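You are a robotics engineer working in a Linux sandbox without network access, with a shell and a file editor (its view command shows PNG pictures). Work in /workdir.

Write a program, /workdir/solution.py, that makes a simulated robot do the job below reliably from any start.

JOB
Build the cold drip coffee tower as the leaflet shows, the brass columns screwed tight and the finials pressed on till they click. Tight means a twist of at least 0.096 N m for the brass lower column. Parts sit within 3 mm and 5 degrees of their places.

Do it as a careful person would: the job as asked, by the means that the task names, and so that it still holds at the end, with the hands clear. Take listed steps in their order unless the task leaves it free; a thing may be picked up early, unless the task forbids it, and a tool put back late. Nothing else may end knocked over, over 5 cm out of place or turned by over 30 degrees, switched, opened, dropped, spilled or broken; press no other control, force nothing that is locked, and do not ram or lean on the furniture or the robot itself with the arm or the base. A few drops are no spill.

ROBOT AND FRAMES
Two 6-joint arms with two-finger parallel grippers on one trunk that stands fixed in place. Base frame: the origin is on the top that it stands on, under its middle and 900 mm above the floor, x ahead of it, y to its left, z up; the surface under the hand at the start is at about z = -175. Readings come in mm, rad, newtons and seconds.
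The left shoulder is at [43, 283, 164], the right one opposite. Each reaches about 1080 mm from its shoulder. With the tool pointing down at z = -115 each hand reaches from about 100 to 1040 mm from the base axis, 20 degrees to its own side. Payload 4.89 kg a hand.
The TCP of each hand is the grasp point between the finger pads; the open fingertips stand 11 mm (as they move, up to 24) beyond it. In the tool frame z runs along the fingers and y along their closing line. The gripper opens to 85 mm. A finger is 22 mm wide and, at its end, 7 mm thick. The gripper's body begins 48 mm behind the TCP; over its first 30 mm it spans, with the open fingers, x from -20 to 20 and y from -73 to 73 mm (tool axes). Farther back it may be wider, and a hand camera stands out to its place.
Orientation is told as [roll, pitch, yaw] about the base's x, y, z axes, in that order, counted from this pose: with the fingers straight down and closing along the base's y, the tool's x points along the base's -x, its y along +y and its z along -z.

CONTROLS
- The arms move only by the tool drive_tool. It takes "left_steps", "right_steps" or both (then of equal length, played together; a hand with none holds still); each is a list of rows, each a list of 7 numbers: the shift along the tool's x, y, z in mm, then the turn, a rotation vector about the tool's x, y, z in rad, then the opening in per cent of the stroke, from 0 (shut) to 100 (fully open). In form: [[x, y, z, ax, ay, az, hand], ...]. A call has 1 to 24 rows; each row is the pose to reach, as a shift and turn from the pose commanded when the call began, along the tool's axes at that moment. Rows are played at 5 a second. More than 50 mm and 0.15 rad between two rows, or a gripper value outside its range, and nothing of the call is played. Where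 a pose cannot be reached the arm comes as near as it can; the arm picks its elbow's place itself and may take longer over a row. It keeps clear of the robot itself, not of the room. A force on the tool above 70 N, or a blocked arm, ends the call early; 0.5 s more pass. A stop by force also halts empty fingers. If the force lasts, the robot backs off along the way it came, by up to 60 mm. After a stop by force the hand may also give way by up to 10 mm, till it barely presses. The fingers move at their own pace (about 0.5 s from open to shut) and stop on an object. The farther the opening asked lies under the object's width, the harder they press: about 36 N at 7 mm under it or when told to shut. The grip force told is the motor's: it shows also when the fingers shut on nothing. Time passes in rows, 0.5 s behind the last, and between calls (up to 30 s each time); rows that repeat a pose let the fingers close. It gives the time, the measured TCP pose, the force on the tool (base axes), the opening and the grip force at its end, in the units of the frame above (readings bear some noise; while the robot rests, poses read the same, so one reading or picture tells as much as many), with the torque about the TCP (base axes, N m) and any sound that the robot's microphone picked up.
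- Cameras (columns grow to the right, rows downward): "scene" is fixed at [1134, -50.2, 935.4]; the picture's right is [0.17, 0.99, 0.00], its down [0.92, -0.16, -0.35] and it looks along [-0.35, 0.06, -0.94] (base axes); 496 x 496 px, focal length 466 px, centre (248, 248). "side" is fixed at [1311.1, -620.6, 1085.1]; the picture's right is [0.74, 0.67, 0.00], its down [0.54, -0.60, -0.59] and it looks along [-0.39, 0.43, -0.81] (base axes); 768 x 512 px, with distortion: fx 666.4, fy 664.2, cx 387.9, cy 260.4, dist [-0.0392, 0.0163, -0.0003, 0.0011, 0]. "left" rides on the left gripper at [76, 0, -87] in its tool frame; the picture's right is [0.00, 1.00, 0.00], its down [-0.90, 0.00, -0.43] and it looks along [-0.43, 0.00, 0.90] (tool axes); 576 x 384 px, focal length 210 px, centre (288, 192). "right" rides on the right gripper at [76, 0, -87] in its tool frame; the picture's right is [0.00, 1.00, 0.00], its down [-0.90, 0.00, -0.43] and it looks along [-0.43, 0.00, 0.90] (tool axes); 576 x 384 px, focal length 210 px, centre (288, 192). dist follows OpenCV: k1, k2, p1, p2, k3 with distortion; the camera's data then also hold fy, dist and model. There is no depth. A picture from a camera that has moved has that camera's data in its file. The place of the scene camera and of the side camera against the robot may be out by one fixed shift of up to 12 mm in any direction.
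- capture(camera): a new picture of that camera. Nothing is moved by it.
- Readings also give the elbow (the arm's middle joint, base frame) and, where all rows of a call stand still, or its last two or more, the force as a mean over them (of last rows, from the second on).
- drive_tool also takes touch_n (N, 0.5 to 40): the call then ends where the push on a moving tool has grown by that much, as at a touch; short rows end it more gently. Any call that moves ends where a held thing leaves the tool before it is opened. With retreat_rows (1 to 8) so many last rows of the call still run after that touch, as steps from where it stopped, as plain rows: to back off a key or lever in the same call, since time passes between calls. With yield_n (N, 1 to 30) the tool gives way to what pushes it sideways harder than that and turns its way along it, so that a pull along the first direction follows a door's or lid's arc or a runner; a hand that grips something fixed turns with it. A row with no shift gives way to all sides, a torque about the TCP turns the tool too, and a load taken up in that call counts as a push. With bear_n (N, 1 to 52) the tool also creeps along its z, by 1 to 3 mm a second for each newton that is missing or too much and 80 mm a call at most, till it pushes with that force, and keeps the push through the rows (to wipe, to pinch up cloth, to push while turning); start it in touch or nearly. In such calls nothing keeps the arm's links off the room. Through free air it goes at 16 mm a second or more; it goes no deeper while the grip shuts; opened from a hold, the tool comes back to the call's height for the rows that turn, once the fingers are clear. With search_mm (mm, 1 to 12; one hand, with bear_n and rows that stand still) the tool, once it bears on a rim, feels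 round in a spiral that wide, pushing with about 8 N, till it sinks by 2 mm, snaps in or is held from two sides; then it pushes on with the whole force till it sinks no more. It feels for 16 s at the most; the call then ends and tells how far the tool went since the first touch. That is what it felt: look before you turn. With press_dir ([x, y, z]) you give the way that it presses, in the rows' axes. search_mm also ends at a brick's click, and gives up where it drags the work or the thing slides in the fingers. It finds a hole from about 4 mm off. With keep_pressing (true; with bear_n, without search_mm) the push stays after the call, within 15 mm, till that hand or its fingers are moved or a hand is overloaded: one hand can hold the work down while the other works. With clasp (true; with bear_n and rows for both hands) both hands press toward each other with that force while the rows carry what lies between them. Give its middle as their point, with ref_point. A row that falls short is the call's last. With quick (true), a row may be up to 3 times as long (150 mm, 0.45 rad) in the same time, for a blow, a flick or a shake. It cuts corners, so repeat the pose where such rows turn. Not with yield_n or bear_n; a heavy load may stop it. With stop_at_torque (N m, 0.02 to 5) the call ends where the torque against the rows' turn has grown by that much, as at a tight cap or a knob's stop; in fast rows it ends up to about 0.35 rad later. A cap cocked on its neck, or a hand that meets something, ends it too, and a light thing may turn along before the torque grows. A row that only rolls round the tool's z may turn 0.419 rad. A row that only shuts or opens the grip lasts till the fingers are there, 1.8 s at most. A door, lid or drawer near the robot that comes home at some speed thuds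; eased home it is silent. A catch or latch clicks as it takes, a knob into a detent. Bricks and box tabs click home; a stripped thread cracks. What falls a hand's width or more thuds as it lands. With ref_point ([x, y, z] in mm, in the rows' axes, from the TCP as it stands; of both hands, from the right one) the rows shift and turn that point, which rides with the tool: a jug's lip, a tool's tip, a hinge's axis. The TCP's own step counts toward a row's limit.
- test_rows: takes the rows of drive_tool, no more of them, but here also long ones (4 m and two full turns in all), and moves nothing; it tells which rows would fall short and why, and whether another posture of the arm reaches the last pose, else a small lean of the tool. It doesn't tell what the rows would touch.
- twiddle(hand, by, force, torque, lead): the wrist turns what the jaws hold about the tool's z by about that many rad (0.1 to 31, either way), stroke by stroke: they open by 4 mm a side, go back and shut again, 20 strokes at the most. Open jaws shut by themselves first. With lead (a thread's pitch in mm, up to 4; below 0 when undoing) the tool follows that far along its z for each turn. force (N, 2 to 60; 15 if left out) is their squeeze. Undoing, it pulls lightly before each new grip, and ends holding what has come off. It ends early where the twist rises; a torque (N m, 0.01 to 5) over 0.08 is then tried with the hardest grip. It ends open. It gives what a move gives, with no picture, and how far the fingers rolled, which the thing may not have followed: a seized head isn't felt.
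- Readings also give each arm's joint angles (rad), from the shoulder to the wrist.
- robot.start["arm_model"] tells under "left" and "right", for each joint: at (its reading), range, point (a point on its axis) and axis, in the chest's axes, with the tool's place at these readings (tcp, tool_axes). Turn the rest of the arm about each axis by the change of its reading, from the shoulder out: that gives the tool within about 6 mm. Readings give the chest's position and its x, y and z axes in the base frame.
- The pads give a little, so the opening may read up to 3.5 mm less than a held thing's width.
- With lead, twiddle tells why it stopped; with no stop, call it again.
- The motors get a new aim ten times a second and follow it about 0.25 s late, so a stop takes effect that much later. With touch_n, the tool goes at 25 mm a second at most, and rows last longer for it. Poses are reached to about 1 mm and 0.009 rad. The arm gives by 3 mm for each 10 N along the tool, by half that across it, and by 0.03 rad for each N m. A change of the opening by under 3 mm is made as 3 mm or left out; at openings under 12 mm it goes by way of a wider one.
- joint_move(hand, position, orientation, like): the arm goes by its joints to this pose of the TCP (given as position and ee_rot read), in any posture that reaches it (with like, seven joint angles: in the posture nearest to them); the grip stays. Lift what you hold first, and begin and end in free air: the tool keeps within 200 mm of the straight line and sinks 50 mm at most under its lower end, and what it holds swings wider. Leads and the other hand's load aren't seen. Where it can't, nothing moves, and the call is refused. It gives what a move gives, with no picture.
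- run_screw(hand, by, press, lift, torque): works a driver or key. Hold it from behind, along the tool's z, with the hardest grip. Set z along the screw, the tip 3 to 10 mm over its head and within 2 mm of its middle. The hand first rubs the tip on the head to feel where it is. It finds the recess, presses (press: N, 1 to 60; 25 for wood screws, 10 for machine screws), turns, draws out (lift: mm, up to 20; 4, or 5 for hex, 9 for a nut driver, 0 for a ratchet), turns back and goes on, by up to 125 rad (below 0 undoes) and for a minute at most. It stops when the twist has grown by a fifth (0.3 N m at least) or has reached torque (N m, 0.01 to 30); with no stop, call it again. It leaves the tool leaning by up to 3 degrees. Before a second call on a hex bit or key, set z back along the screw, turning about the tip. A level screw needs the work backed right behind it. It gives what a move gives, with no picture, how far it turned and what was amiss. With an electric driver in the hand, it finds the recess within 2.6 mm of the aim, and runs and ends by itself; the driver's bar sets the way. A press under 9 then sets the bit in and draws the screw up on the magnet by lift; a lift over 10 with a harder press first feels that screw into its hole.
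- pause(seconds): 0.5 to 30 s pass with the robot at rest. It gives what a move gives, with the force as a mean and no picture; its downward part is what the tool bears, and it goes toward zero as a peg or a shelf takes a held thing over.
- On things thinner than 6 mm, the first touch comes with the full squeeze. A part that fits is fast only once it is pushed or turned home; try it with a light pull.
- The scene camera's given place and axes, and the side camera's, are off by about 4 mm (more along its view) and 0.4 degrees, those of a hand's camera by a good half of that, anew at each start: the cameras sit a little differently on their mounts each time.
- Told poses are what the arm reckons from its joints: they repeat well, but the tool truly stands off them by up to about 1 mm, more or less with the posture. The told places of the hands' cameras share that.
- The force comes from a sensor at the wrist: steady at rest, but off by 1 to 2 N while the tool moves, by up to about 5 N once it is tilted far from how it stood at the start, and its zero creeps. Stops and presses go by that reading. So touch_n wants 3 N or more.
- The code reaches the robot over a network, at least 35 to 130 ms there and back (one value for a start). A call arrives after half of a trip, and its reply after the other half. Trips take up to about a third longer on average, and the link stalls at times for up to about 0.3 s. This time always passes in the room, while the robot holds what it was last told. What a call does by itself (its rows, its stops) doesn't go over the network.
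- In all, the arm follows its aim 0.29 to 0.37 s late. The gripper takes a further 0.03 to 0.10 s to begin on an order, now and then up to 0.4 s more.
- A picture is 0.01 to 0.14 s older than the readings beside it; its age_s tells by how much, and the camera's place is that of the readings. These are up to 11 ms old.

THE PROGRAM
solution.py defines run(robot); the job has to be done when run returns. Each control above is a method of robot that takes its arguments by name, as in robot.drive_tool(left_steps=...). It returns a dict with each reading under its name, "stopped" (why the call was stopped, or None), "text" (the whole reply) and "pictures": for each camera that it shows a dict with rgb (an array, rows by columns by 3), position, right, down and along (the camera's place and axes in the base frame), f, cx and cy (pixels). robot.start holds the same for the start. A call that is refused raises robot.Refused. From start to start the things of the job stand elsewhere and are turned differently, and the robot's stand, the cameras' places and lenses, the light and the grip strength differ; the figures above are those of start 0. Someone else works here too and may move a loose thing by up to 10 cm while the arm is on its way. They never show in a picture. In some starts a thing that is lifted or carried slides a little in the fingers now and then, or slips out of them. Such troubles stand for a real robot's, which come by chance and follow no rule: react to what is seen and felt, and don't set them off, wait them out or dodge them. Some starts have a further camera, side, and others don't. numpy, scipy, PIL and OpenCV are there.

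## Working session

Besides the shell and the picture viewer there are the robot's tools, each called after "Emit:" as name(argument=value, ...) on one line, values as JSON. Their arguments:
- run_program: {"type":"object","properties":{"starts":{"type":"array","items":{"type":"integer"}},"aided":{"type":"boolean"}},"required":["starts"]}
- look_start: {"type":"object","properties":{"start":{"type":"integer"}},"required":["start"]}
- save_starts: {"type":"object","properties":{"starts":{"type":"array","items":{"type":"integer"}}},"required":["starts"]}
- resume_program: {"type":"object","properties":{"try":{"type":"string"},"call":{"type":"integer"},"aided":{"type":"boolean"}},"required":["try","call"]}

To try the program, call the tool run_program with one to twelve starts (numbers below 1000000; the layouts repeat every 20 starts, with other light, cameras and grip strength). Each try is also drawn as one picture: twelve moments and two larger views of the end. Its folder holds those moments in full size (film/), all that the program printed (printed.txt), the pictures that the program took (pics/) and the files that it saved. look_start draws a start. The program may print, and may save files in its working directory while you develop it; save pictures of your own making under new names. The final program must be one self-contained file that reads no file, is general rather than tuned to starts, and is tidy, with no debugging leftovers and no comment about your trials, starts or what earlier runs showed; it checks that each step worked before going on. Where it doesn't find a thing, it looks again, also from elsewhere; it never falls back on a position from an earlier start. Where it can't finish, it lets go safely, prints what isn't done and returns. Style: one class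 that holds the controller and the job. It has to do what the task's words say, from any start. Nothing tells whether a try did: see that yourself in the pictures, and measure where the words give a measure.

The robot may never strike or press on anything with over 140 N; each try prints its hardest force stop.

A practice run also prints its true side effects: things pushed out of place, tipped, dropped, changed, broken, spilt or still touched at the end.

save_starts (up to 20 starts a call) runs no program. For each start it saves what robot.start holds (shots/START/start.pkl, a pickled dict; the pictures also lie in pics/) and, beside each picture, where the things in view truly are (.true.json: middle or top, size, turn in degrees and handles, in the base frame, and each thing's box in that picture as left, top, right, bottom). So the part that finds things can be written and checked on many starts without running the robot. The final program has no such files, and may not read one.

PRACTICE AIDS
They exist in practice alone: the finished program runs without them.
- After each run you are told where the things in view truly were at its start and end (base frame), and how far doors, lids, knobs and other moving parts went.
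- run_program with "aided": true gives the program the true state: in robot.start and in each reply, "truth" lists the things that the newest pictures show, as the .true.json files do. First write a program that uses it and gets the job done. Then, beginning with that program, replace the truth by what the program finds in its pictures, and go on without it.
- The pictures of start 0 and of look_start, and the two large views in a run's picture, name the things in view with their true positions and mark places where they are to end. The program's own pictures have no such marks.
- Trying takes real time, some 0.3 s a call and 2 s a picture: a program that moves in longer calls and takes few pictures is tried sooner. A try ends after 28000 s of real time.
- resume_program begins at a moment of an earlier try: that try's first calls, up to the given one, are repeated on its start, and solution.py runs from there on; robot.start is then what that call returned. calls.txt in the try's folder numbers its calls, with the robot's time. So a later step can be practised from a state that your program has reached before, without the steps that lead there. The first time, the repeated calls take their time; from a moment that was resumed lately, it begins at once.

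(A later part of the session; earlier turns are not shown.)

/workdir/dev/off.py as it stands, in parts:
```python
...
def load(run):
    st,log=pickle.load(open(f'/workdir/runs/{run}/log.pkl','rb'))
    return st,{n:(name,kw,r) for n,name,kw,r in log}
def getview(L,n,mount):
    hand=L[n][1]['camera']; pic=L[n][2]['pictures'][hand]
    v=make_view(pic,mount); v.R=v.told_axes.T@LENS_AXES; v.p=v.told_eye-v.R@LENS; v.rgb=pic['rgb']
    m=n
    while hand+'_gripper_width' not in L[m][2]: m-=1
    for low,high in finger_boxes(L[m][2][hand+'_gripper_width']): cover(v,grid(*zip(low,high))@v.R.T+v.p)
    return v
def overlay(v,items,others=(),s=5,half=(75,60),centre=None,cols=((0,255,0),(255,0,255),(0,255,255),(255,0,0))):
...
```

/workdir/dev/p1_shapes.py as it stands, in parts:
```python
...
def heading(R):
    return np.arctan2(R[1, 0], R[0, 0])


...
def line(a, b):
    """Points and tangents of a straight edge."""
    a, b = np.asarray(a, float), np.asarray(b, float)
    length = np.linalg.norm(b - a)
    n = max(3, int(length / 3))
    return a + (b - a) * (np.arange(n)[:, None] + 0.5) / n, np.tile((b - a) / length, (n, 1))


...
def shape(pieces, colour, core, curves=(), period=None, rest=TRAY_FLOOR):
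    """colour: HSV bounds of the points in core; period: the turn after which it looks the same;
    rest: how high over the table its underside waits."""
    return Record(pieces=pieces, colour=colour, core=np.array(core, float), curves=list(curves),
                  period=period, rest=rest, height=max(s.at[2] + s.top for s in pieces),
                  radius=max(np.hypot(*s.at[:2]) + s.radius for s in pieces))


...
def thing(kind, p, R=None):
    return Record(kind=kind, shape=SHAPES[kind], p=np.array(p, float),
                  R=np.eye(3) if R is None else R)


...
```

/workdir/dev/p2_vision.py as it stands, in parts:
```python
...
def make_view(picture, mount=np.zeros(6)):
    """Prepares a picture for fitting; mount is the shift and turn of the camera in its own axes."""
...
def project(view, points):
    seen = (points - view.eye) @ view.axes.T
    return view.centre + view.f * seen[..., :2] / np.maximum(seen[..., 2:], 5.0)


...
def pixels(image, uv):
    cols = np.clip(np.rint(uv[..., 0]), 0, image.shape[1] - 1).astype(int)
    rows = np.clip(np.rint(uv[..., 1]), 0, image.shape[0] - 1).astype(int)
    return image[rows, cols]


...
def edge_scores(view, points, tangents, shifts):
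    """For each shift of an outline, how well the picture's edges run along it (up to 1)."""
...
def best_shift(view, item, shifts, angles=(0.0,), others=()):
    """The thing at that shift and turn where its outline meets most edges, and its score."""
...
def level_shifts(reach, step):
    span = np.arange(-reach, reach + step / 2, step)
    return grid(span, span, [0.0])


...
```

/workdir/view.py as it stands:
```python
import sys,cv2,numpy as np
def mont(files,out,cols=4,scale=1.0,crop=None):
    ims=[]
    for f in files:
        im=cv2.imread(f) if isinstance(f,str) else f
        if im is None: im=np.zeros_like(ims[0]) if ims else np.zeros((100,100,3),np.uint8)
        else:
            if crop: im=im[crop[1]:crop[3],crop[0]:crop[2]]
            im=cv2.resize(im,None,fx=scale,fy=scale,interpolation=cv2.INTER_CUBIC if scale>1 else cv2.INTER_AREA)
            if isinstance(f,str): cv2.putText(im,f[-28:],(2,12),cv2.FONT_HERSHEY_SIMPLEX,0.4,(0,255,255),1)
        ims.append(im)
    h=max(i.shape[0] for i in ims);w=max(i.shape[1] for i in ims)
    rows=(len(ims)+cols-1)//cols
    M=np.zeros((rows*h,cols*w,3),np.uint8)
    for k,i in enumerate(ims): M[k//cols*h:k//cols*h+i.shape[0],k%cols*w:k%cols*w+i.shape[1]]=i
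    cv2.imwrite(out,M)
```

View /workdir/v/a.png

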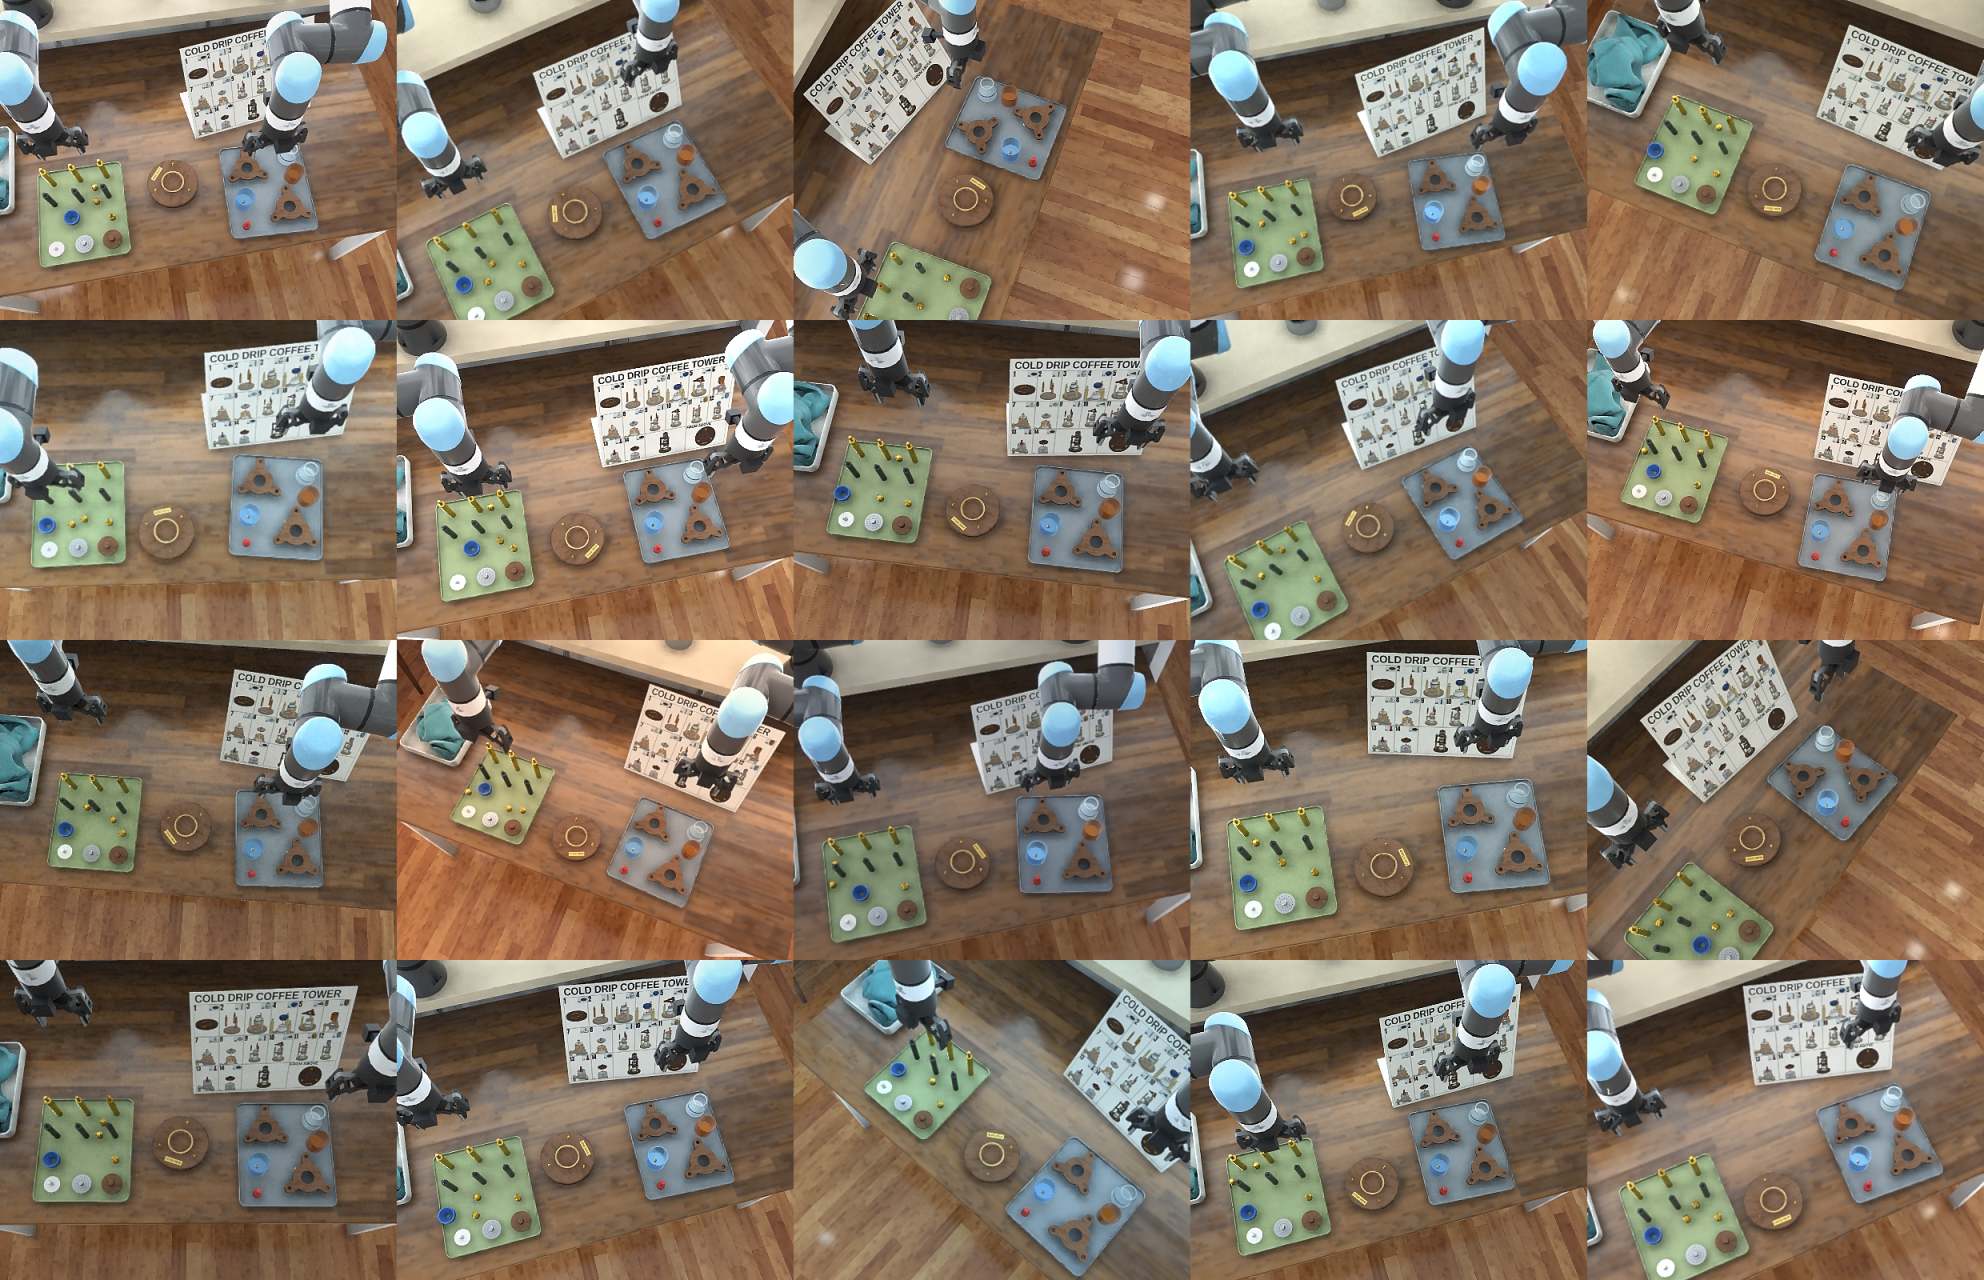

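```bash
cd /workdir; cat > dev/t_tray.py <<'EOF'
exec(open('/workdir/dev/off.py').read())
import glob,re
S=[]
for s in (3,5,6,7,8,9,10,11,12,14):
    name=f'010_start{s}'
    st,L=load(name)
    state=pickle.load(open(sorted(glob.glob(f'/workdir/runs/{name}/state*.pkl'))[0],'rb'))
    txt=open(f'/workdir/runs/{name}/printed.txt').read().split('\n')
    for i,l in enumerate(txt):
        if l.startswith('survey'):
            hand=l.split()[1]; n=int(txt[i-1].split('#')[1])
            v=getview(L,n,state['mount'][hand]); S.append((name,hand,n,v,state['table_z']))
pickle.dump(S,open('/tmp/surveys.pkl','wb'))
ims=[]
for name,hand,n,v,tz in S:
    lo,hi=((62,0.12,0.3),(140,0.55,1)) if hand=='right' else ((150,0.03,0.25),(260,0.35,0.9))
    m=cv2.inRange(v.hsv,lo,hi)
    blobs,_=cv2.findContours(m,cv2.RETR_EXTERNAL,cv2.CHAIN_APPROX_NONE)
    uv=max(blobs,key=cv2.contourArea)[:,0]
    rays=np.column_stack([(uv-v.centre)/v.f,np.ones(len(uv))])@v.axes
    P=v.eye+rays*(tz+13.4-v.eye[2])/rays[:,2:]
    r=cv2.minAreaRect(P[:,:2].astype(np.float32))
    med=np.median(v.hsv[m>0],axis=0)
    print(name,hand,n,np.round(r[0],1),np.round(r[1],1),round(r[2],1),med.round(2))
    if hand=='left':
        im=v.rgb[...,::-1].copy(); cv2.drawContours(im,[uv],-1,(0,0,255),1); ims.append(im[:260,40:400])
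cv2.imwrite('/workdir/v/a.png',np.vstack([np.hstack(ims[:5]),np.hstack(ims[5:10])]))
EOF
python3 dev/t_tray.py
```

```text
010_start3 right 25 [ 714.2 -339.3] [269.5 308.3] 90.0 [88.95  0.27  0.62]
010_start3 left 82 [1037.7  157.2] [318.9 974.5] 72.1 [1.9565e+02 1.0000e-01 4.0000e-01]
010_start5 right 25 [ 715.5 -341.5] [308.6 269.5] 1.8 [96.07  0.23  0.78]
010_start5 left 82 [704.8 233.9] [288.4 306.4] 84.6 [1.9525e+02 1.3000e-01 5.8000e-01]
010_start5 right 218 [ 715.  -341.2] [308.9 269.4] 1.9 [95.19  0.23  0.84]
010_start6 right 25 [ 717.1 -339.5] [302.4 267.9] 0.1 [77.92  0.27  0.76]
010_start6 left 82 [715.1 253. ] [284.7 305.7] 89.5 [1.9439e+02 1.0000e-01 4.7000e-01]
010_start7 right 25 [ 714.3 -340.4] [307.3 268.1] 0.1 [81.12  0.27  0.66]
010_start7 left 82 [1026.7  124.9] [ 359.2 1025.9] 65.7 [2.0787e+02 1.3000e-01 4.4000e-01]
010_start8 right 25 [ 716.4 -393.5] [309.5 268.1] 2.3 [81.54  0.27  0.79]
010_start8 left 82 [722.7 190.6] [305.9 297.7] 2.1 [1.9845e+02 8.0000e-02 4.1000e-01]
010_start8 right 321 [ 715.7 -393.9] [307.5 268.8] 2.4 [81.36  0.27  0.95]
010_start8 right 391 [ 715.5 -394.3] [307.9 268.4] 2.4 [81.44  0.27  0.85]
010_start9 right 25 [ 713.  -389.9] [305.3 266.9] 0.0 [73.74  0.29  0.59]
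010_start9 left 82 [741.8 182.8] [304.7 300.7] 5.0 [2.0159e+02 8.0000e-02 5.2000e-01]
010_start9 right 325 [ 712.2 -389.5] [305.5 266.9] 0.0 [74.    0.29  0.62]
010_start10 right 45 [ 716.2 -339.1] [306.6 270.6] 0.0 [91.24  0.26  0.65]
010_start10 left 102 [727.3 233.3] [307. 291.] 2.9 [2.0561e+02 1.1000e-01 5.2000e-01]
010_start11 right 25 [ 712.6 -388.9] [266.6 305.1] 89.9 [73.87  0.28  0.7 ]
010_start11 left 82 [708.6 172.1] [301.2 304.8] 85.9 [1.9541e+02 6.0000e-02 6.0000e-01]
010_start12 right 25 [ 717.7 -339.9] [304.1 271.3] 0.0 [105.86   0.2    0.7 ]
010_start12 left 82 [707.  224.6] [289.7 306.7] 79.5 [2.0877e+02 1.6000e-01 5.0000e-01]
010_start14 right 25 [ 715.6 -289.8] [303.8 268.7] 0.1 [81.16  0.29  0.56]
010_start14 left 82 [736.2 294.7] [275.4 305.7] 85.4 [2.0066e+02 1.4000e-01 5.3000e-01]
```

View /workdir/v/a.png

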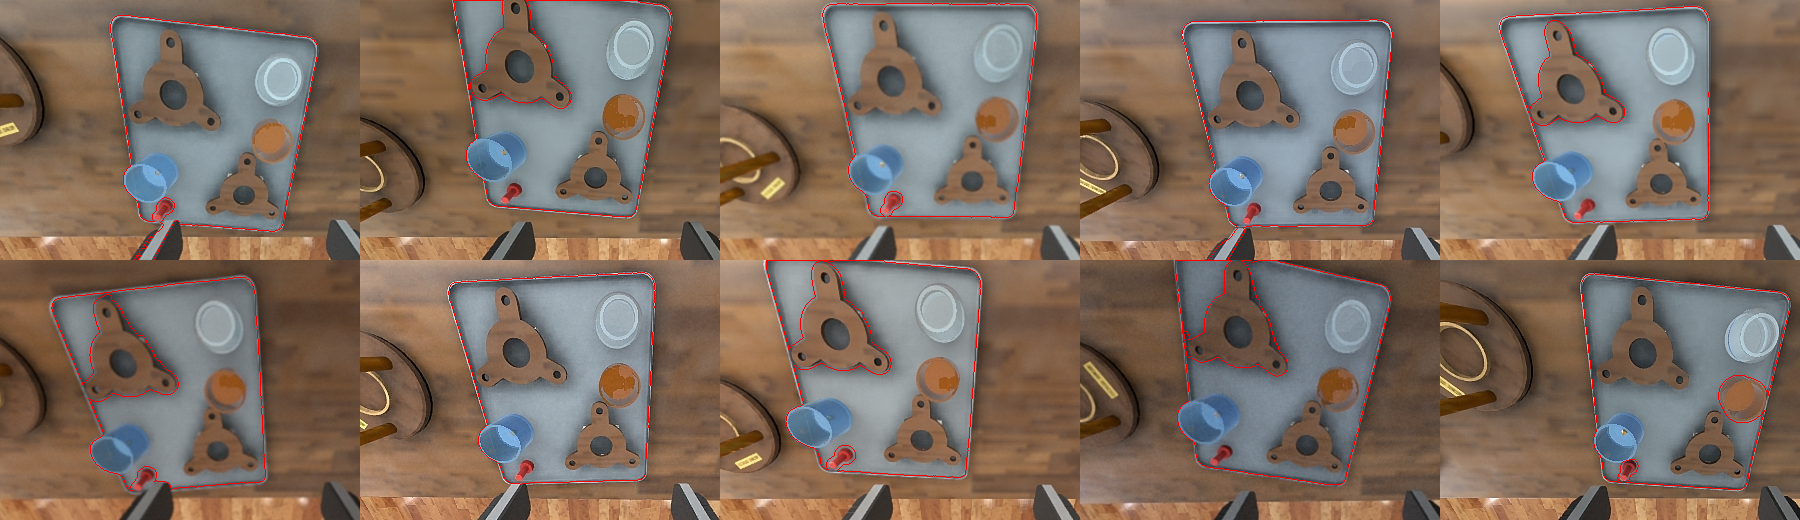

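```bash
cd /workdir; cat > dev/t_tray2.py <<'EOF'
exec(open('/workdir/dev/off.py').read())
S=pickle.load(open('/tmp/surveys.pkl','rb'))
def tray(a,b,z=13.4,c=18):
    curves=[line((s*a,-b+c,z),(s*a,b-c,z)) for s in (-1,1)]+[line((-a+c,s*b,z),(a-c,s*b,z)) for s in (-1,1)]
    return Record(pieces=[],curves=curves,period=np.pi,height=z)
ims=[]
for name,hand,n,v,tz in S:
    lo,hi=((62,0.12,0.3),(140,0.55,1)) if hand=='right' else ((150,0.03,0.25),(260,0.3,0.9))
    m=cv2.inRange(v.hsv,lo,hi)*v.free
    blobs,_=cv2.findContours(m,cv2.RETR_EXTERNAL,cv2.CHAIN_APPROX_NONE)
    uv=max(blobs,key=cv2.contourArea)[:,0]
    rays=np.column_stack([(uv-v.centre)/v.f,np.ones(len(uv))])@v.axes
    P=v.eye+rays*(tz+13.4-v.eye[2])/rays[:,2:]
    c=cv2.minAreaRect(P[:,:2].astype(np.float32))[0]
    it=Record(shape=tray(152,133),p=np.array([*c,tz]),R=np.eye(3))
    it,sc=best_shift(v,it,level_shifts(30,1.5),np.arange(-0.35,0.35,0.012))
    # per side: profile of edge score against size
    out=[]
    for k,cv in enumerate(it.shape.curves):
        Pp=cv[0]@it.R.T+it.p; T=cv[1]@it.R.T
        d=(it.R[:,0] if k<2 else it.R[:,1])*(-1 if k%2==0 else 1)
        sh=np.arange(-8,8.1,1)[:,None]*d
        e=edge_scores(v,Pp,T,sh)
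        out.append(''.join(str(int(max(0,min(9,x*10)))) for x in e))
    print(name,hand,it.p[:2].round(1),round(heading(it.R),3),round(sc,2),out)
    if len(ims)<4: ims.append(cv2.resize(overlay(v,[it],s=4,half=(150,125),centre=project(v,it.p)-[0,20]),None,fx=.8,fy=.8))
cv2.imwrite('/workdir/v/a.png',np.hstack(ims[:2]))
EOF
python3 dev/t_tray2.py
```

```text
010_start3 right [ 715.7 -337.8] -0.002 0.93 ['45688746998991000', '23324588999998755', '34565347878998642', '35535679998531001']
010_start3 left [742.5 255.4] -0.086 0.85 ['33567627988984222', '76436788899987642', '34554225666676531', '45446789986310000']
010_start5 right [ 715.8 -340. ] 0.034 0.92 ['56888648631000000', '33465468999998775', '34666537888987531', '58866889997520011']
010_start5 left [706.7 245.9] -0.086 0.86 ['33210121100000000', '78997568999999875', '44544225666775310', '35666789997531111']
010_start5 right [ 716.5 -339.7] 0.034 0.96 ['55689873998997200', '46655789999998765', '36778648989998642', '47766889998531001']
010_start6 right [ 718.5 -338. ] -0.002 0.91 ['23456880000000000', '82289999999876443', '35665347878898642', '57635779998641101']
010_start6 left [718.1 263.5] -0.002 0.86 ['24678727996900000', '56667788999988755', '34554225666666653', '55335689998642111']
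010_start7 right [ 715.8 -338.9] -0.002 0.89 ['45688866999900000', '16611889999999664', '13343236767887642', '46636779998531111']
010_start7 left [732.8 260.1] -0.002 0.88 ['44688736989974222', '48866899999988653', '35554335666666531', '36756789997531100']
010_start8 right [ 717.2 -392.4] 0.034 0.89 ['55788864985300000', '35546889999987643', '55553247777776420', '14664789998632111']
010_start8 left [724.1 207.1] 0.034 0.86 ['45787538988985322', '65357888999987654', '44432355566655310', '03244689998653333']
010_start8 right [ 715.7 -392.4] 0.034 0.94 ['67898659999962000', '23566678999999877', '67887656999999864', '24667899998653333']
010_start8 right [ 715.5 -392.8] 0.034 0.94 ['57898659999974111', '23566788999999887', '57887557889999863', '13456899999763222']
010_start9 right [ 714.4 -388.4] -0.002 0.87 ['55788764000000000', '24422889999997652', '45554136767777531', '46736789997521001']
010_start9 left [739.9 201. ] 0.082 0.8 ['22223776898643332', '78887656788888888', '44432125555565542', '22213468998764332']
010_start9 right [ 713.7 -388. ] -0.002 0.93 ['45677719989996200', '22557779999998664', '35666337888999742', '34545789998632111']
010_start10 right [ 716.1 -337.6] -0.002 0.9 ['67888642000000000', '12332578999998765', '45665247878898742', '56524568998742111']
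010_start10 left [727.8 246.7] 0.046 0.87 ['34678643998985333', '46755789999988653', '34554325666665420', '25756889997532111']
010_start11 right [ 714.5 -387.4] -0.002 0.9 ['55688875992000000', '34435789999987643', '34432136767777421', '14645789997531111']
010_start11 left [712.  191.4] -0.062 0.85 ['34688737865421000', '24654578899998764', '44443135666665310', '00134579998643223']
010_start12 right [ 717.6 -338.4] -0.002 0.93 ['34567800000000000', '52278899999977443', '45555348878998632', '25644679999742111']
010_start12 left [708.5 236.6] -0.182 0.84 ['33311786997321100', '67886457888889887', '34432135655665420', '13324579997532111']
010_start14 right [ 717.  -288.3] -0.002 0.91 ['55445532000000000', '84488889999866332', '46776348878998632', '45425668998631000']
010_start14 left [736.2 300.7] -0.074 0.89 ['33211698997534332', '78888657998899886', '24554325777887643', '45656789987420000']
```

View /workdir/v/a.png

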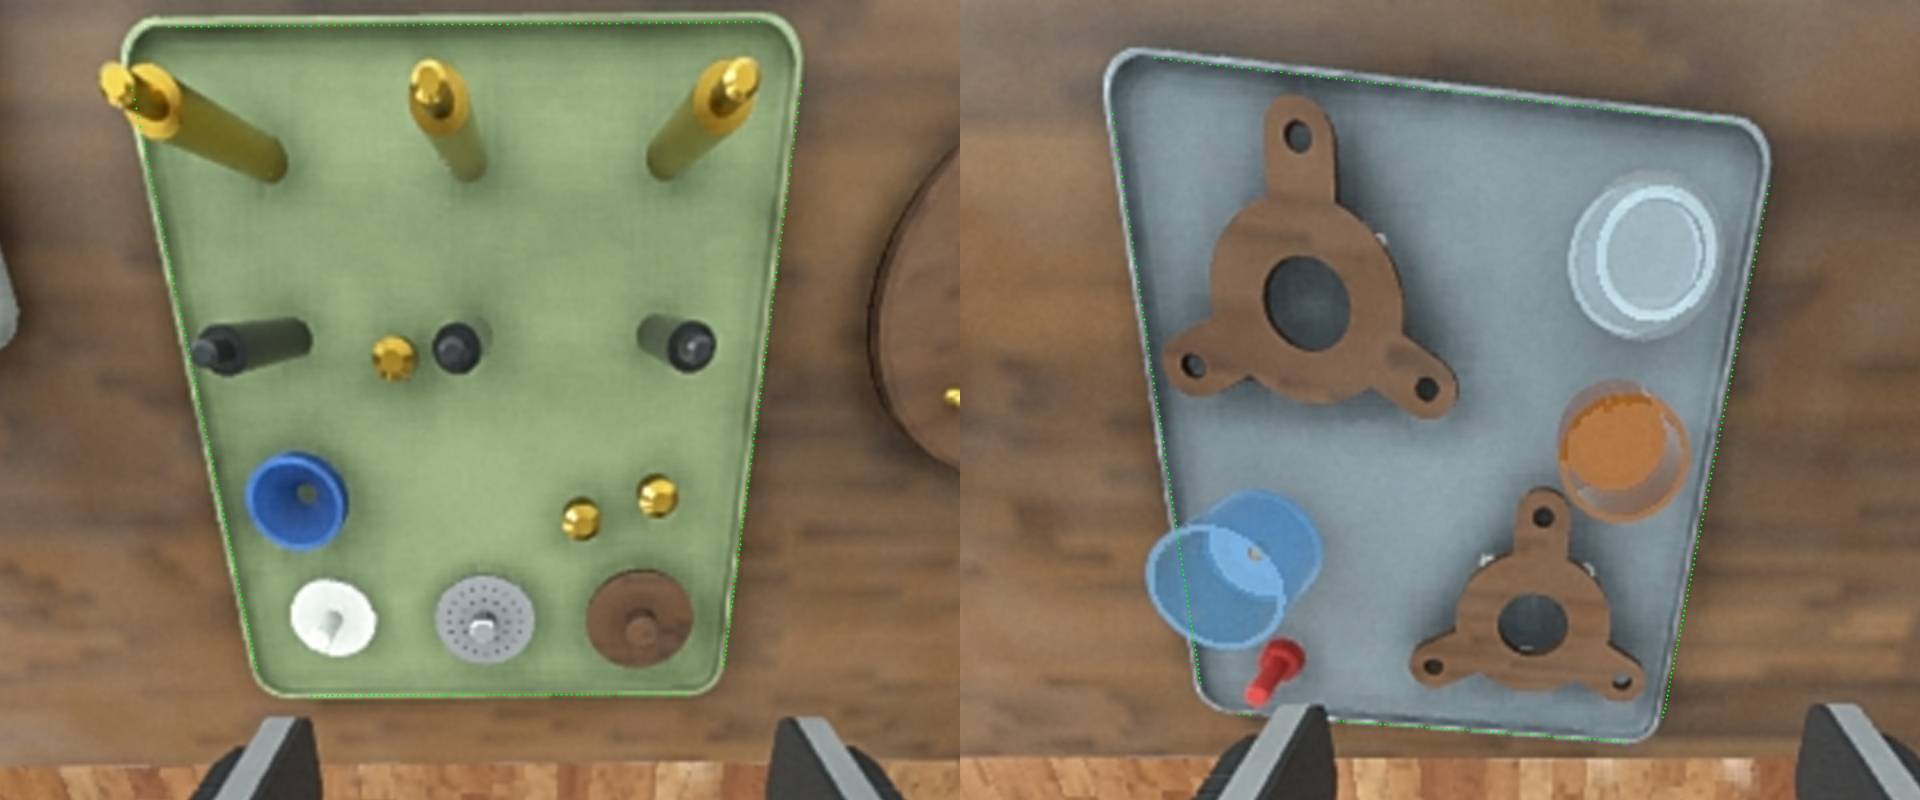

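```bash
cd /workdir; python3 - <<'EOF'
import pickle,numpy as np,json
st=pickle.load(open('shots/0/start.pkl','rb'))
for h in ('left','right'):
    print(h, json.dumps(st['arm_model'][h]))
print([k for k in st])
import cv2
im=cv2.imread('shots/0/pics/000_side.png'); cv2.imwrite('v/a.png',cv2.resize(im,None,fx=2,fy=2,interpolation=cv2.INTER_CUBIC))
EOF
```

```text
left {"at": [0.12165, 0.60912, 0.0, 1.35472, 1.96454, 1.5708, 0.1213], "range": [[-2.96706, 2.96706], [-1.65806, 1.95477], [0.0, 0.0], [0.03491, 2.86234], [-1.15192, 4.76475], [-2.96706, 2.96706], [-3.05433, 3.05433]], "point": [[60.0, 420.0, 0.0], [43.2, 283.0, 0.0], [43.2, 283.0, 0.0], [300.5, 383.5, 348.6], [660.0, 339.6, 198.4], [644.5, 213.5, 198.4], [743.9, 201.4, 98.5]], "axis": [[0.0, 0.0, -1.0], [0.1214, 0.9926, 0.0], [0.0, 0.0, 0.0], [0.1214, 0.9926, 0.0], [-0.1214, -0.9926, 0.0], [0.9926, -0.1214, 0.0006], [-0.0006, 0.0, 1.0]], "slides": [false, false, false, false, false, false, false], "tcp": [743.9, 201.4, -43.6], "tool_axes": [[-1.0, 0.0005, -0.0006], [0.0005, 1.0, 0.0], [0.0006, 0.0, -1.0]]}
right {"at": [-0.02147, 0.38921, 0.0, 1.64777, 2.03715, 1.57097, -0.02129], "range": [[-2.96706, 2.96706], [-1.65806, 1.95477], [0.0, 0.0], [0.03491, 2.86234], [-1.15192, 4.76475], [-2.96706, 2.96706], [-3.05433, 3.05433]], "point": [[60.0, -420.0, 0.0], [63.0, -282.0, 0.0], [63.0, -282.0, 0.0], [221.4, -416.5, 393.2], [571.5, -424.0, 217.0], [574.2, -297.0, 217.0], [674.2, -299.2, 117.0]], "axis": [[0.0, 0.0, 1.0], [0.0215, 0.9998, 0.0], [0.0, 0.0, 0.0], [0.0215, 0.9998, 0.0], [-0.0215, -0.9998, 0.0], [-0.9998, 0.0215, 0.0], [0.0, -0.0001, -1.0]], "slides": [false, false, false, false, false, false, false], "tcp": [674.2, -299.2, -25.1], "tool_axes": [[-1.0, 0.0003, 0.0], [0.0003, 1.0, -0.0001], [0.0, -0.0001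, -1.0]]}
['stopped', 'text', 't', 'left_position', 'left_ee_rot', 'left_wrist_force', 'left_ft_torque', 'left_gripper_width', 'left_gripper_force', 'left_joint angles', 'left_elbow', 'right_position', 'right_ee_rot', 'right_wrist_force', 'right_ft_torque', 'right_gripper_width', 'right_gripper_force', 'right_joint angles', 'right_elbow', 'chest position', 'chest axes', 'pictures', 'arm_model']
```

View /workdir/v/a.png

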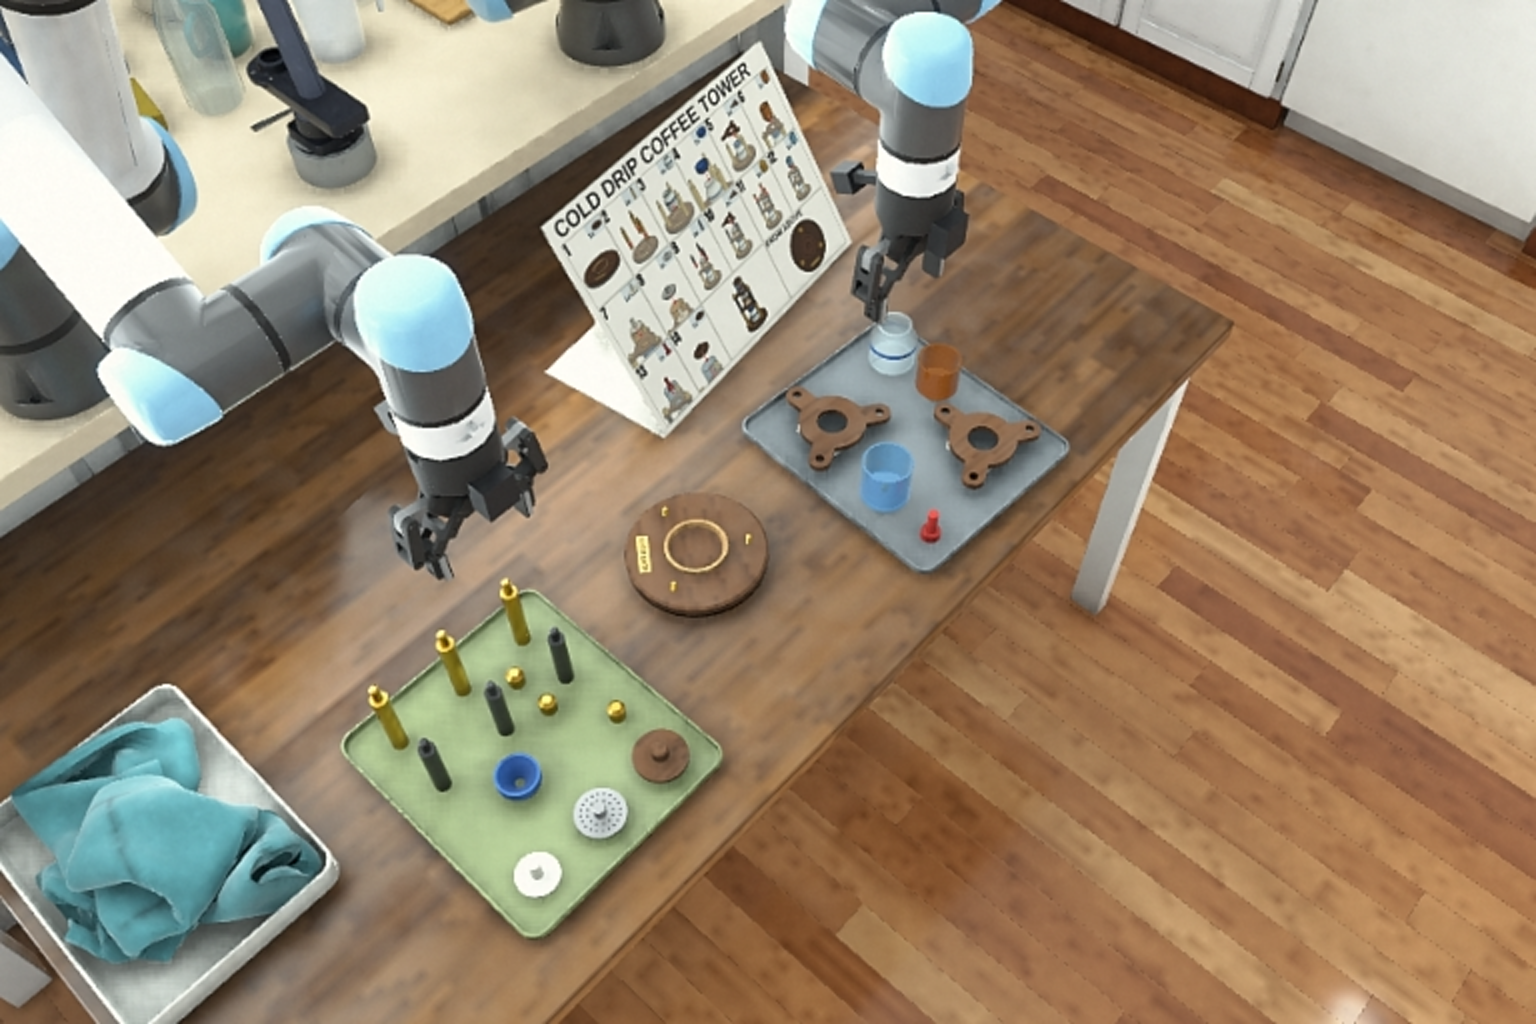

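```bash
cd /workdir; python3 - <<'EOF'
import cv2,numpy as np
ims=[]
for n in (327,331,334,356):
    im=cv2.imread(f'runs/010_start9/pics/{n}_right.png')[150:310,208:368]
    ims.append(cv2.resize(im,None,fx=3,fy=3,interpolation=cv2.INTER_CUBIC))
cv2.imwrite('v/a.png',np.hstack(ims))
EOF
awk '/--- step 12/,/--- step 13/' runs/010_start5/printed.txt | cut -c1-260 | head -12; grep survey runs/010_start5/printed.txt | head -1
```

```text
--- step 12 call 214 t 565.2 real 864 cpu 16
      pic #216
pick black column [ 678.7 -428.4 -170.3] 0.38 yaw 0.0 clear 110.3
      pic #218
survey right [('black column', [678.8, -427.8], 0.9), ('finial', [751.5, -360.4], 0.83), ('lid', [817.9, -253.4], 0.81), ('finial', [748.1, -250.5], 0.8), ('finial', [736.3, -324.0], 0.8)]
      pic #220
pick black column [ 678.8 -428.5 -170.3] 0.95 yaw 0.0 clear 110.3
  width 18.0
      pic #224
  held [ 0.2  0.  71.8] was [ 0.4  0.  71.8] tilt [0.  0.2 0. ] 0.92 px 0.66
place black column None 18.0 yaw -0.26 clear 12.0
      pic #227
survey right [('brass column', [609.2, -430.4], 0.92), ('brass column', [606.5, -345.5], 0.88), ('black column', [679.1, -428.0], 0.89), ('funnel', [754.2, -430.7], 0.95), ('brass column', [603.7, -260.5], 0.85), ('black column', [676.3, -343.3], 0.82), ('spreader', [821.4, -338.3], 0.89), ('finial', [736.8, -324.0], 0.86), ('finial', [748.4, -250.7], 0.82), ('finial', [751.9, -360.6], 0.82), ('lid', [818.3, -253.6], 0.8), ('black column', [673.7, -258.3], 0.72), ('filter', [824.2, -423.5], 0.77)][ WARN:0@0.024] global loadsave.cpp:275 findDecoder imread_('runs/010_start9/pics/334_right.png'): can't open/read file: check file path/integrity
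Traceback (most recent call last):
  File "<stdin>", line 4, in <module>
TypeError: 'NoneType' object is not subscriptable
```

View /workdir/v/a.png

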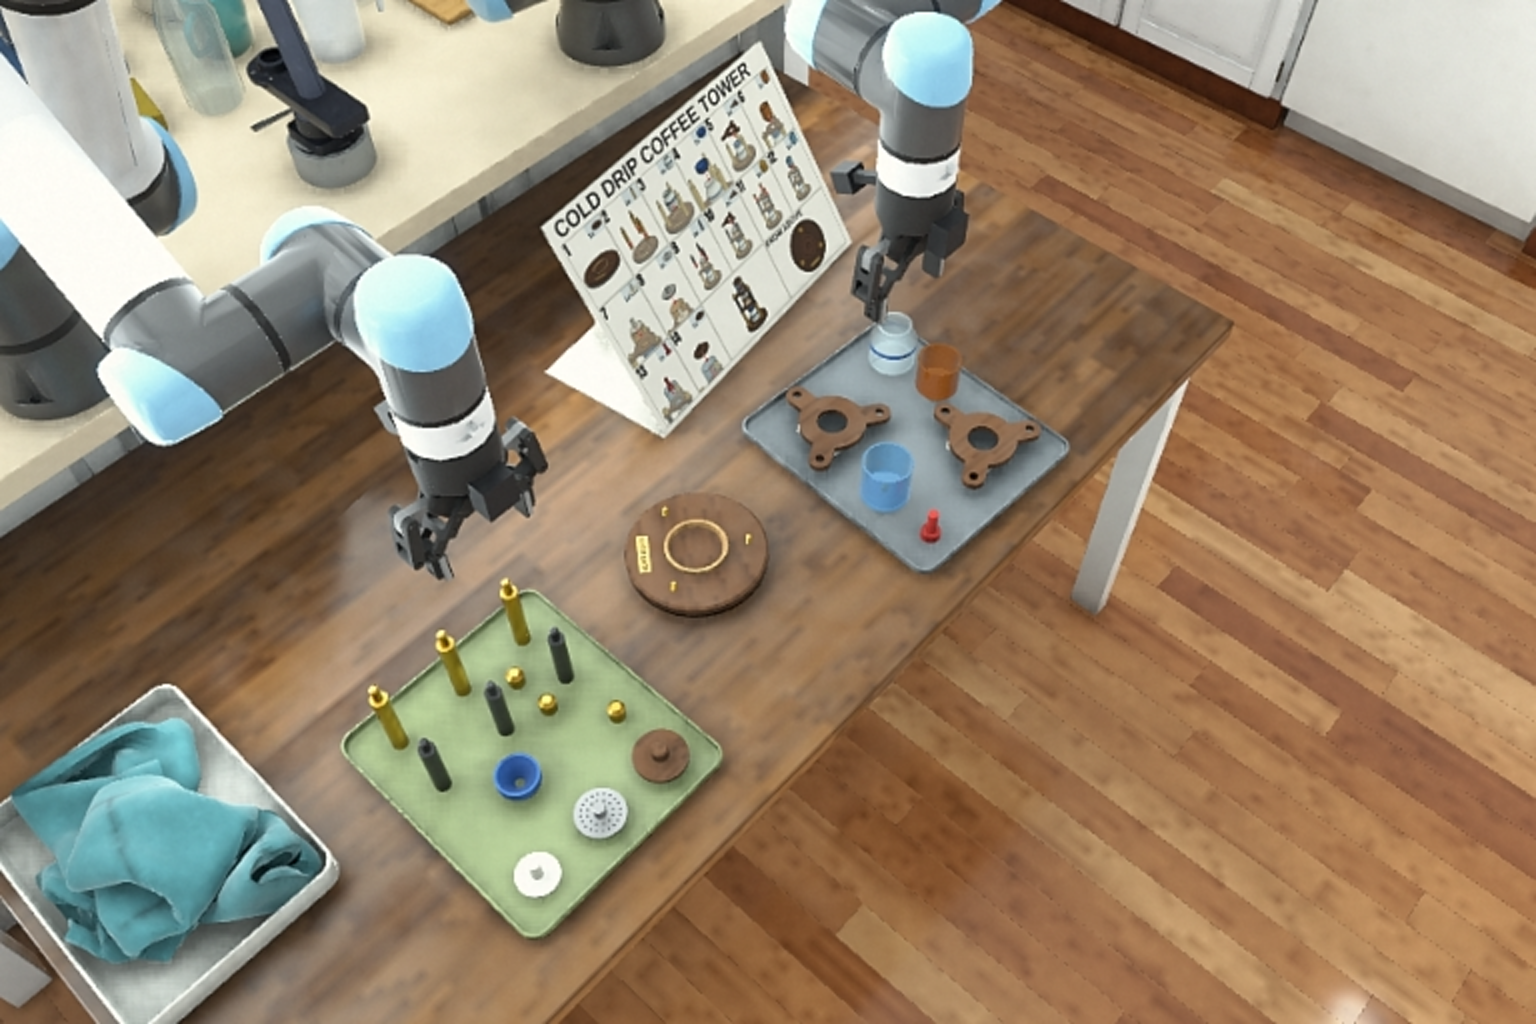

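```bash
cd /workdir; python3 - <<'EOF'
exec(open('/workdir/dev/off.py').read())
ims=[]
st,L=load('010_start9')
for n in (331,334,356):
    im=L[n][2]['pictures']['right']['rgb'][150:310,208:368,::-1]
    ims.append(cv2.resize(im,None,fx=2.4,fy=2.4,interpolation=cv2.INTER_CUBIC))
st,L=load('010_start5')
for n in (216,220):
    im=L[n][2]['pictures']['right']['rgb'][120:280,208:368,::-1]
    ims.append(cv2.resize(im,None,fx=2.4,fy=2.4,interpolation=cv2.INTER_CUBIC))
    v=make_view(L[n][2]['pictures']['right']); it=thing('black column',[678.8,-428.5,-170.3]); print(pixels(v.hsv,project(v,it.shape.core+it.p)).round(2).T)
cv2.imwrite('v/a.png',np.hstack(ims))
EOF
```

```text
[[1.3028e+02 1.3150e+02 1.3540e+02 1.3404e+02 1.3695e+02 1.4216e+02
  1.4080e+02 1.4737e+02 1.8253e+02 2.0532e+02 1.9472e+02 1.8696e+02
  1.9631e+02 2.0188e+02]
 [1.4000e-01 1.4000e-01 1.3000e-01 1.3000e-01 1.3000e-01 1.4000e-01
  1.3000e-01 1.2000e-01 1.4000e-01 1.7000e-01 1.3000e-01 1.2000e-01
  1.1000e-01 1.3000e-01]
 [4.2000e-01 4.2000e-01 4.2000e-01 4.2000e-01 4.2000e-01 4.1000e-01
  4.1000e-01 4.1000e-01 2.5000e-01 2.6000e-01 3.3000e-01 3.4000e-01
  5.7000e-01 5.1000e-01]]
[[1.2828e+02 1.3225e+02 1.3449e+02 1.3502e+02 1.3800e+02 1.3994e+02
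  1.4421e+02 1.4616e+02 1.7210e+02 2.0675e+02 1.9524e+02 1.8674e+02
  1.9347e+02 2.0498e+02]
 [1.4000e-01 1.4000e-01 1.4000e-01 1.3000e-01 1.3000e-01 1.4000e-01
  1.3000e-01 1.3000e-01 1.4000e-01 1.8000e-01 1.2000e-01 1.1000e-01
  1.1000e-01 1.1000e-01]
 [3.7000e-01 3.8000e-01 3.8000e-01 3.7000e-01 3.7000e-01 3.7000e-01
  3.7000e-01 3.7000e-01 2.6000e-01 2.3000e-01 3.0000e-01 3.0000e-01
  4.4000e-01 5.5000e-01]]
```

View /workdir/v/a.png

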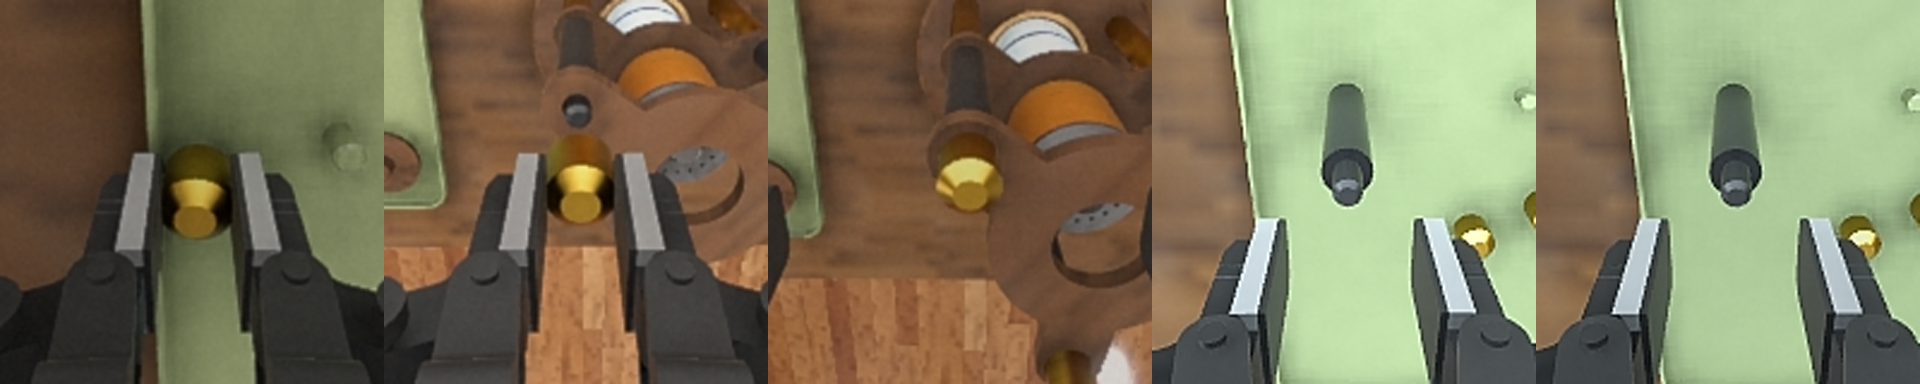

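```bash
cd /workdir; python3 - <<'EOF'
exec(open('/workdir/dev/off.py').read())
rows=[]
for s in (3,5,6,7,8,9,10,11,12,14):
    st,L=load(f'010_start{s}')
    for n in sorted(L):
        name,kw,r=L[n]
        if name=='capture' and n+2 in L and L[n+2][0]=='drive_tool' and L[n+2][1].get('touch_n')==4 and L[n+1][0]=='drive_tool':
            h=kw['camera']; v=getview(L,n,np.zeros(6))
            st1=np.array(L[n+1][1][h+'_steps'][-1]); aim=v.p+v.R@st1[:3]
            e1=np.array(L[n+1][2][h+'_position'])-aim; e2=np.array(L[n+2][2][h+'_position'])-aim
            rows.append((s,h=='left',aim[0],*e1[:2],*e2[:2],*(v.p-np.array(L[n-1][2][h+'_position']))))
rows=np.array(rows); print(len(rows))
for h in (0,1):
    R=rows[rows[:,1]==h]
    print('hand',h,'mean',R[:,3:].mean(0).round(2),'std',R[:,3:].std(0).round(2),'corr x',np.corrcoef(R[:,3],R[:,5])[0,1].round(2),'y',np.corrcoef(R[:,4],R[:,6])[0,1].round(2))
    for s in np.unique(R[:,0]): print('   ',s,R[R[:,0]==s][:,2:7].mean(0).round(2))
EOF
```

```text
191
hand 0 mean [ 0.08 -0.16  0.22 -0.09  0.04 -0.04  0.16] std [0.51 0.44 0.5  0.4  0.34 0.29 0.25] corr x 0.78 y 0.81
    3.0 [ 6.5942e+02  1.2000e-01 -5.1000e-01  2.7000e-01 -3.8000e-01]
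    5.0 [ 7.7798e+02  2.6000e-01 -3.9000e-01  3.3000e-01 -4.7000e-01]
    6.0 [ 7.5778e+02 -2.1000e-01 -5.1000e-01  6.0000e-02 -3.8000e-01]
    7.0 [ 7.4878e+02 -3.4000e-01  1.4000e-01 -2.4000e-01  2.4000e-01]
    8.0 [ 6.7254e+02 -2.4000e-01 -2.1000e-01 -2.1000e-01 -9.0000e-02]
    9.0 [7.0663e+02 5.6000e-01 2.8000e-01 8.7000e-01 3.4000e-01]
    10.0 [ 7.1342e+02 -2.9000e-01 -4.8000e-01 -1.0000e-02 -3.0000e-01]
    11.0 [7.7357e+02 7.6000e-01 1.2000e-01 7.9000e-01 1.2000e-01]
    12.0 [7.1338e+02 3.4000e-01 2.4000e-01 4.4000e-01 2.3000e-01]
    14.0 [ 6.6412e+02 -2.1000e-01 -2.4000e-01 -1.5000e-01 -1.6000e-01]
hand 1 mean [ 0.21  0.1   0.35 -0.03  0.04  0.11 -0.21] std [0.38 0.5  0.4  0.49 0.29 0.33 0.21] corr x 0.69 y 0.89
    3.0 [ 6.5048e+02  5.2000e-01 -3.4000e-01  5.9000e-01 -3.8000e-01]
    5.0 [ 7.8091e+02  4.4000e-01 -2.0000e-02  6.5000e-01 -2.0000e-02]
    6.0 [ 7.6235e+02  5.0000e-02 -2.8000e-01  1.7000e-01 -4.8000e-01]
    7.0 [7.559e+02 5.000e-02 6.200e-01 1.700e-01 3.900e-01]
    8.0 [ 6.6483e+02 -1.0000e-01  3.0000e-02 -3.0000e-02 -2.2000e-01]
    9.0 [7.1081e+02 3.5000e-01 6.0000e-01 5.2000e-01 5.5000e-01]
    10.0 [ 7.1936e+02  2.4000e-01 -3.3000e-01  2.9000e-01 -3.1000e-01]
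    11.0 [7.6693e+02 5.0000e-01 5.7000e-01 6.3000e-01 3.4000e-01]
    12.0 [ 7.1032e+02 -4.0000e-02  4.4000e-01  1.3000e-01  2.7000e-01]
    14.0 [ 6.666e+02  8.000e-02 -2.100e-01  3.700e-01 -3.800e-01]
```

```bash
cd /workdir; python3 - <<'EOF'
import re,glob,numpy as np,collections
G=collections.defaultdict(list);W=collections.defaultdict(list);T=[]
for f in glob.glob('runs/010_*/printed.txt'):
    kind=None
    for l in open(f):
        if l.startswith('place'): kind=re.match(r'place (\D+?) (None|stop)',l)[1]
        if l.startswith('pick'): pk=re.match(r'pick (\D+?) \[',l)[1]
        if l.startswith('  width'): W[pk].append(float(l.split()[1]))
        if l.startswith('  touch'): G[kind].append(float(re.search(r'\[(.*?)\]',l)[1].split()[2]))
        if l.startswith('  twiddle') and 'torque' in l: T.append(float(l.split()[-1]))
for k in G: print(k,'gap',min(G[k]),round(np.mean(G[k]),1),max(G[k]),'width',min(W[k]),max(W[k]))
print(min(T),max(T))
EOF
grep -h -m3 twiddle runs/010_start3/printed.txt | cut -c1-300; cp dev/p1_shapes.py dev/p1_v010.txt; cp dev/p2_vision.py dev/p2_v010.txt; cp dev/p3_robot.py dev/p3_v010.txt; nproc
```

```text
brass column gap 2.4 2.8 3.3 width 17.9 18.2
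carafe gap -0.1 0.6 2.4 width 41.5 42.8
funnel gap -0.3 -0.1 0.2 width 45.2 46.8
shelf gap -0.1 2.8 19.0 width 23.7 24.1
cup gap -0.6 -0.3 0.2 width 52.0 53.6
filter gap -0.5 -0.1 0.2 width 11.9 12.1
spreader gap -0.9 -0.6 -0.4 width 13.9 14.1
black column gap -0.7 -0.2 0.4 width 17.9 18.2
finial gap 0.9 1.5 2.4 width 18.4 19.2
chamber gap -0.5 -0.1 0.2 width 56.8 58.9
valve gap -0.3 0.2 0.5 width 11.5 12.1
lid gap -0.9 -0.5 -0.0 width 17.9 18.2
-1.9 0.9
  twiddle 17.977 None -0.4
      #39 twiddle ['stopped: the twist at the wrist rose to the torque asked for']
  twiddle 0.524 the twist at the wrist rose to the torque asked for -0.1
2
```

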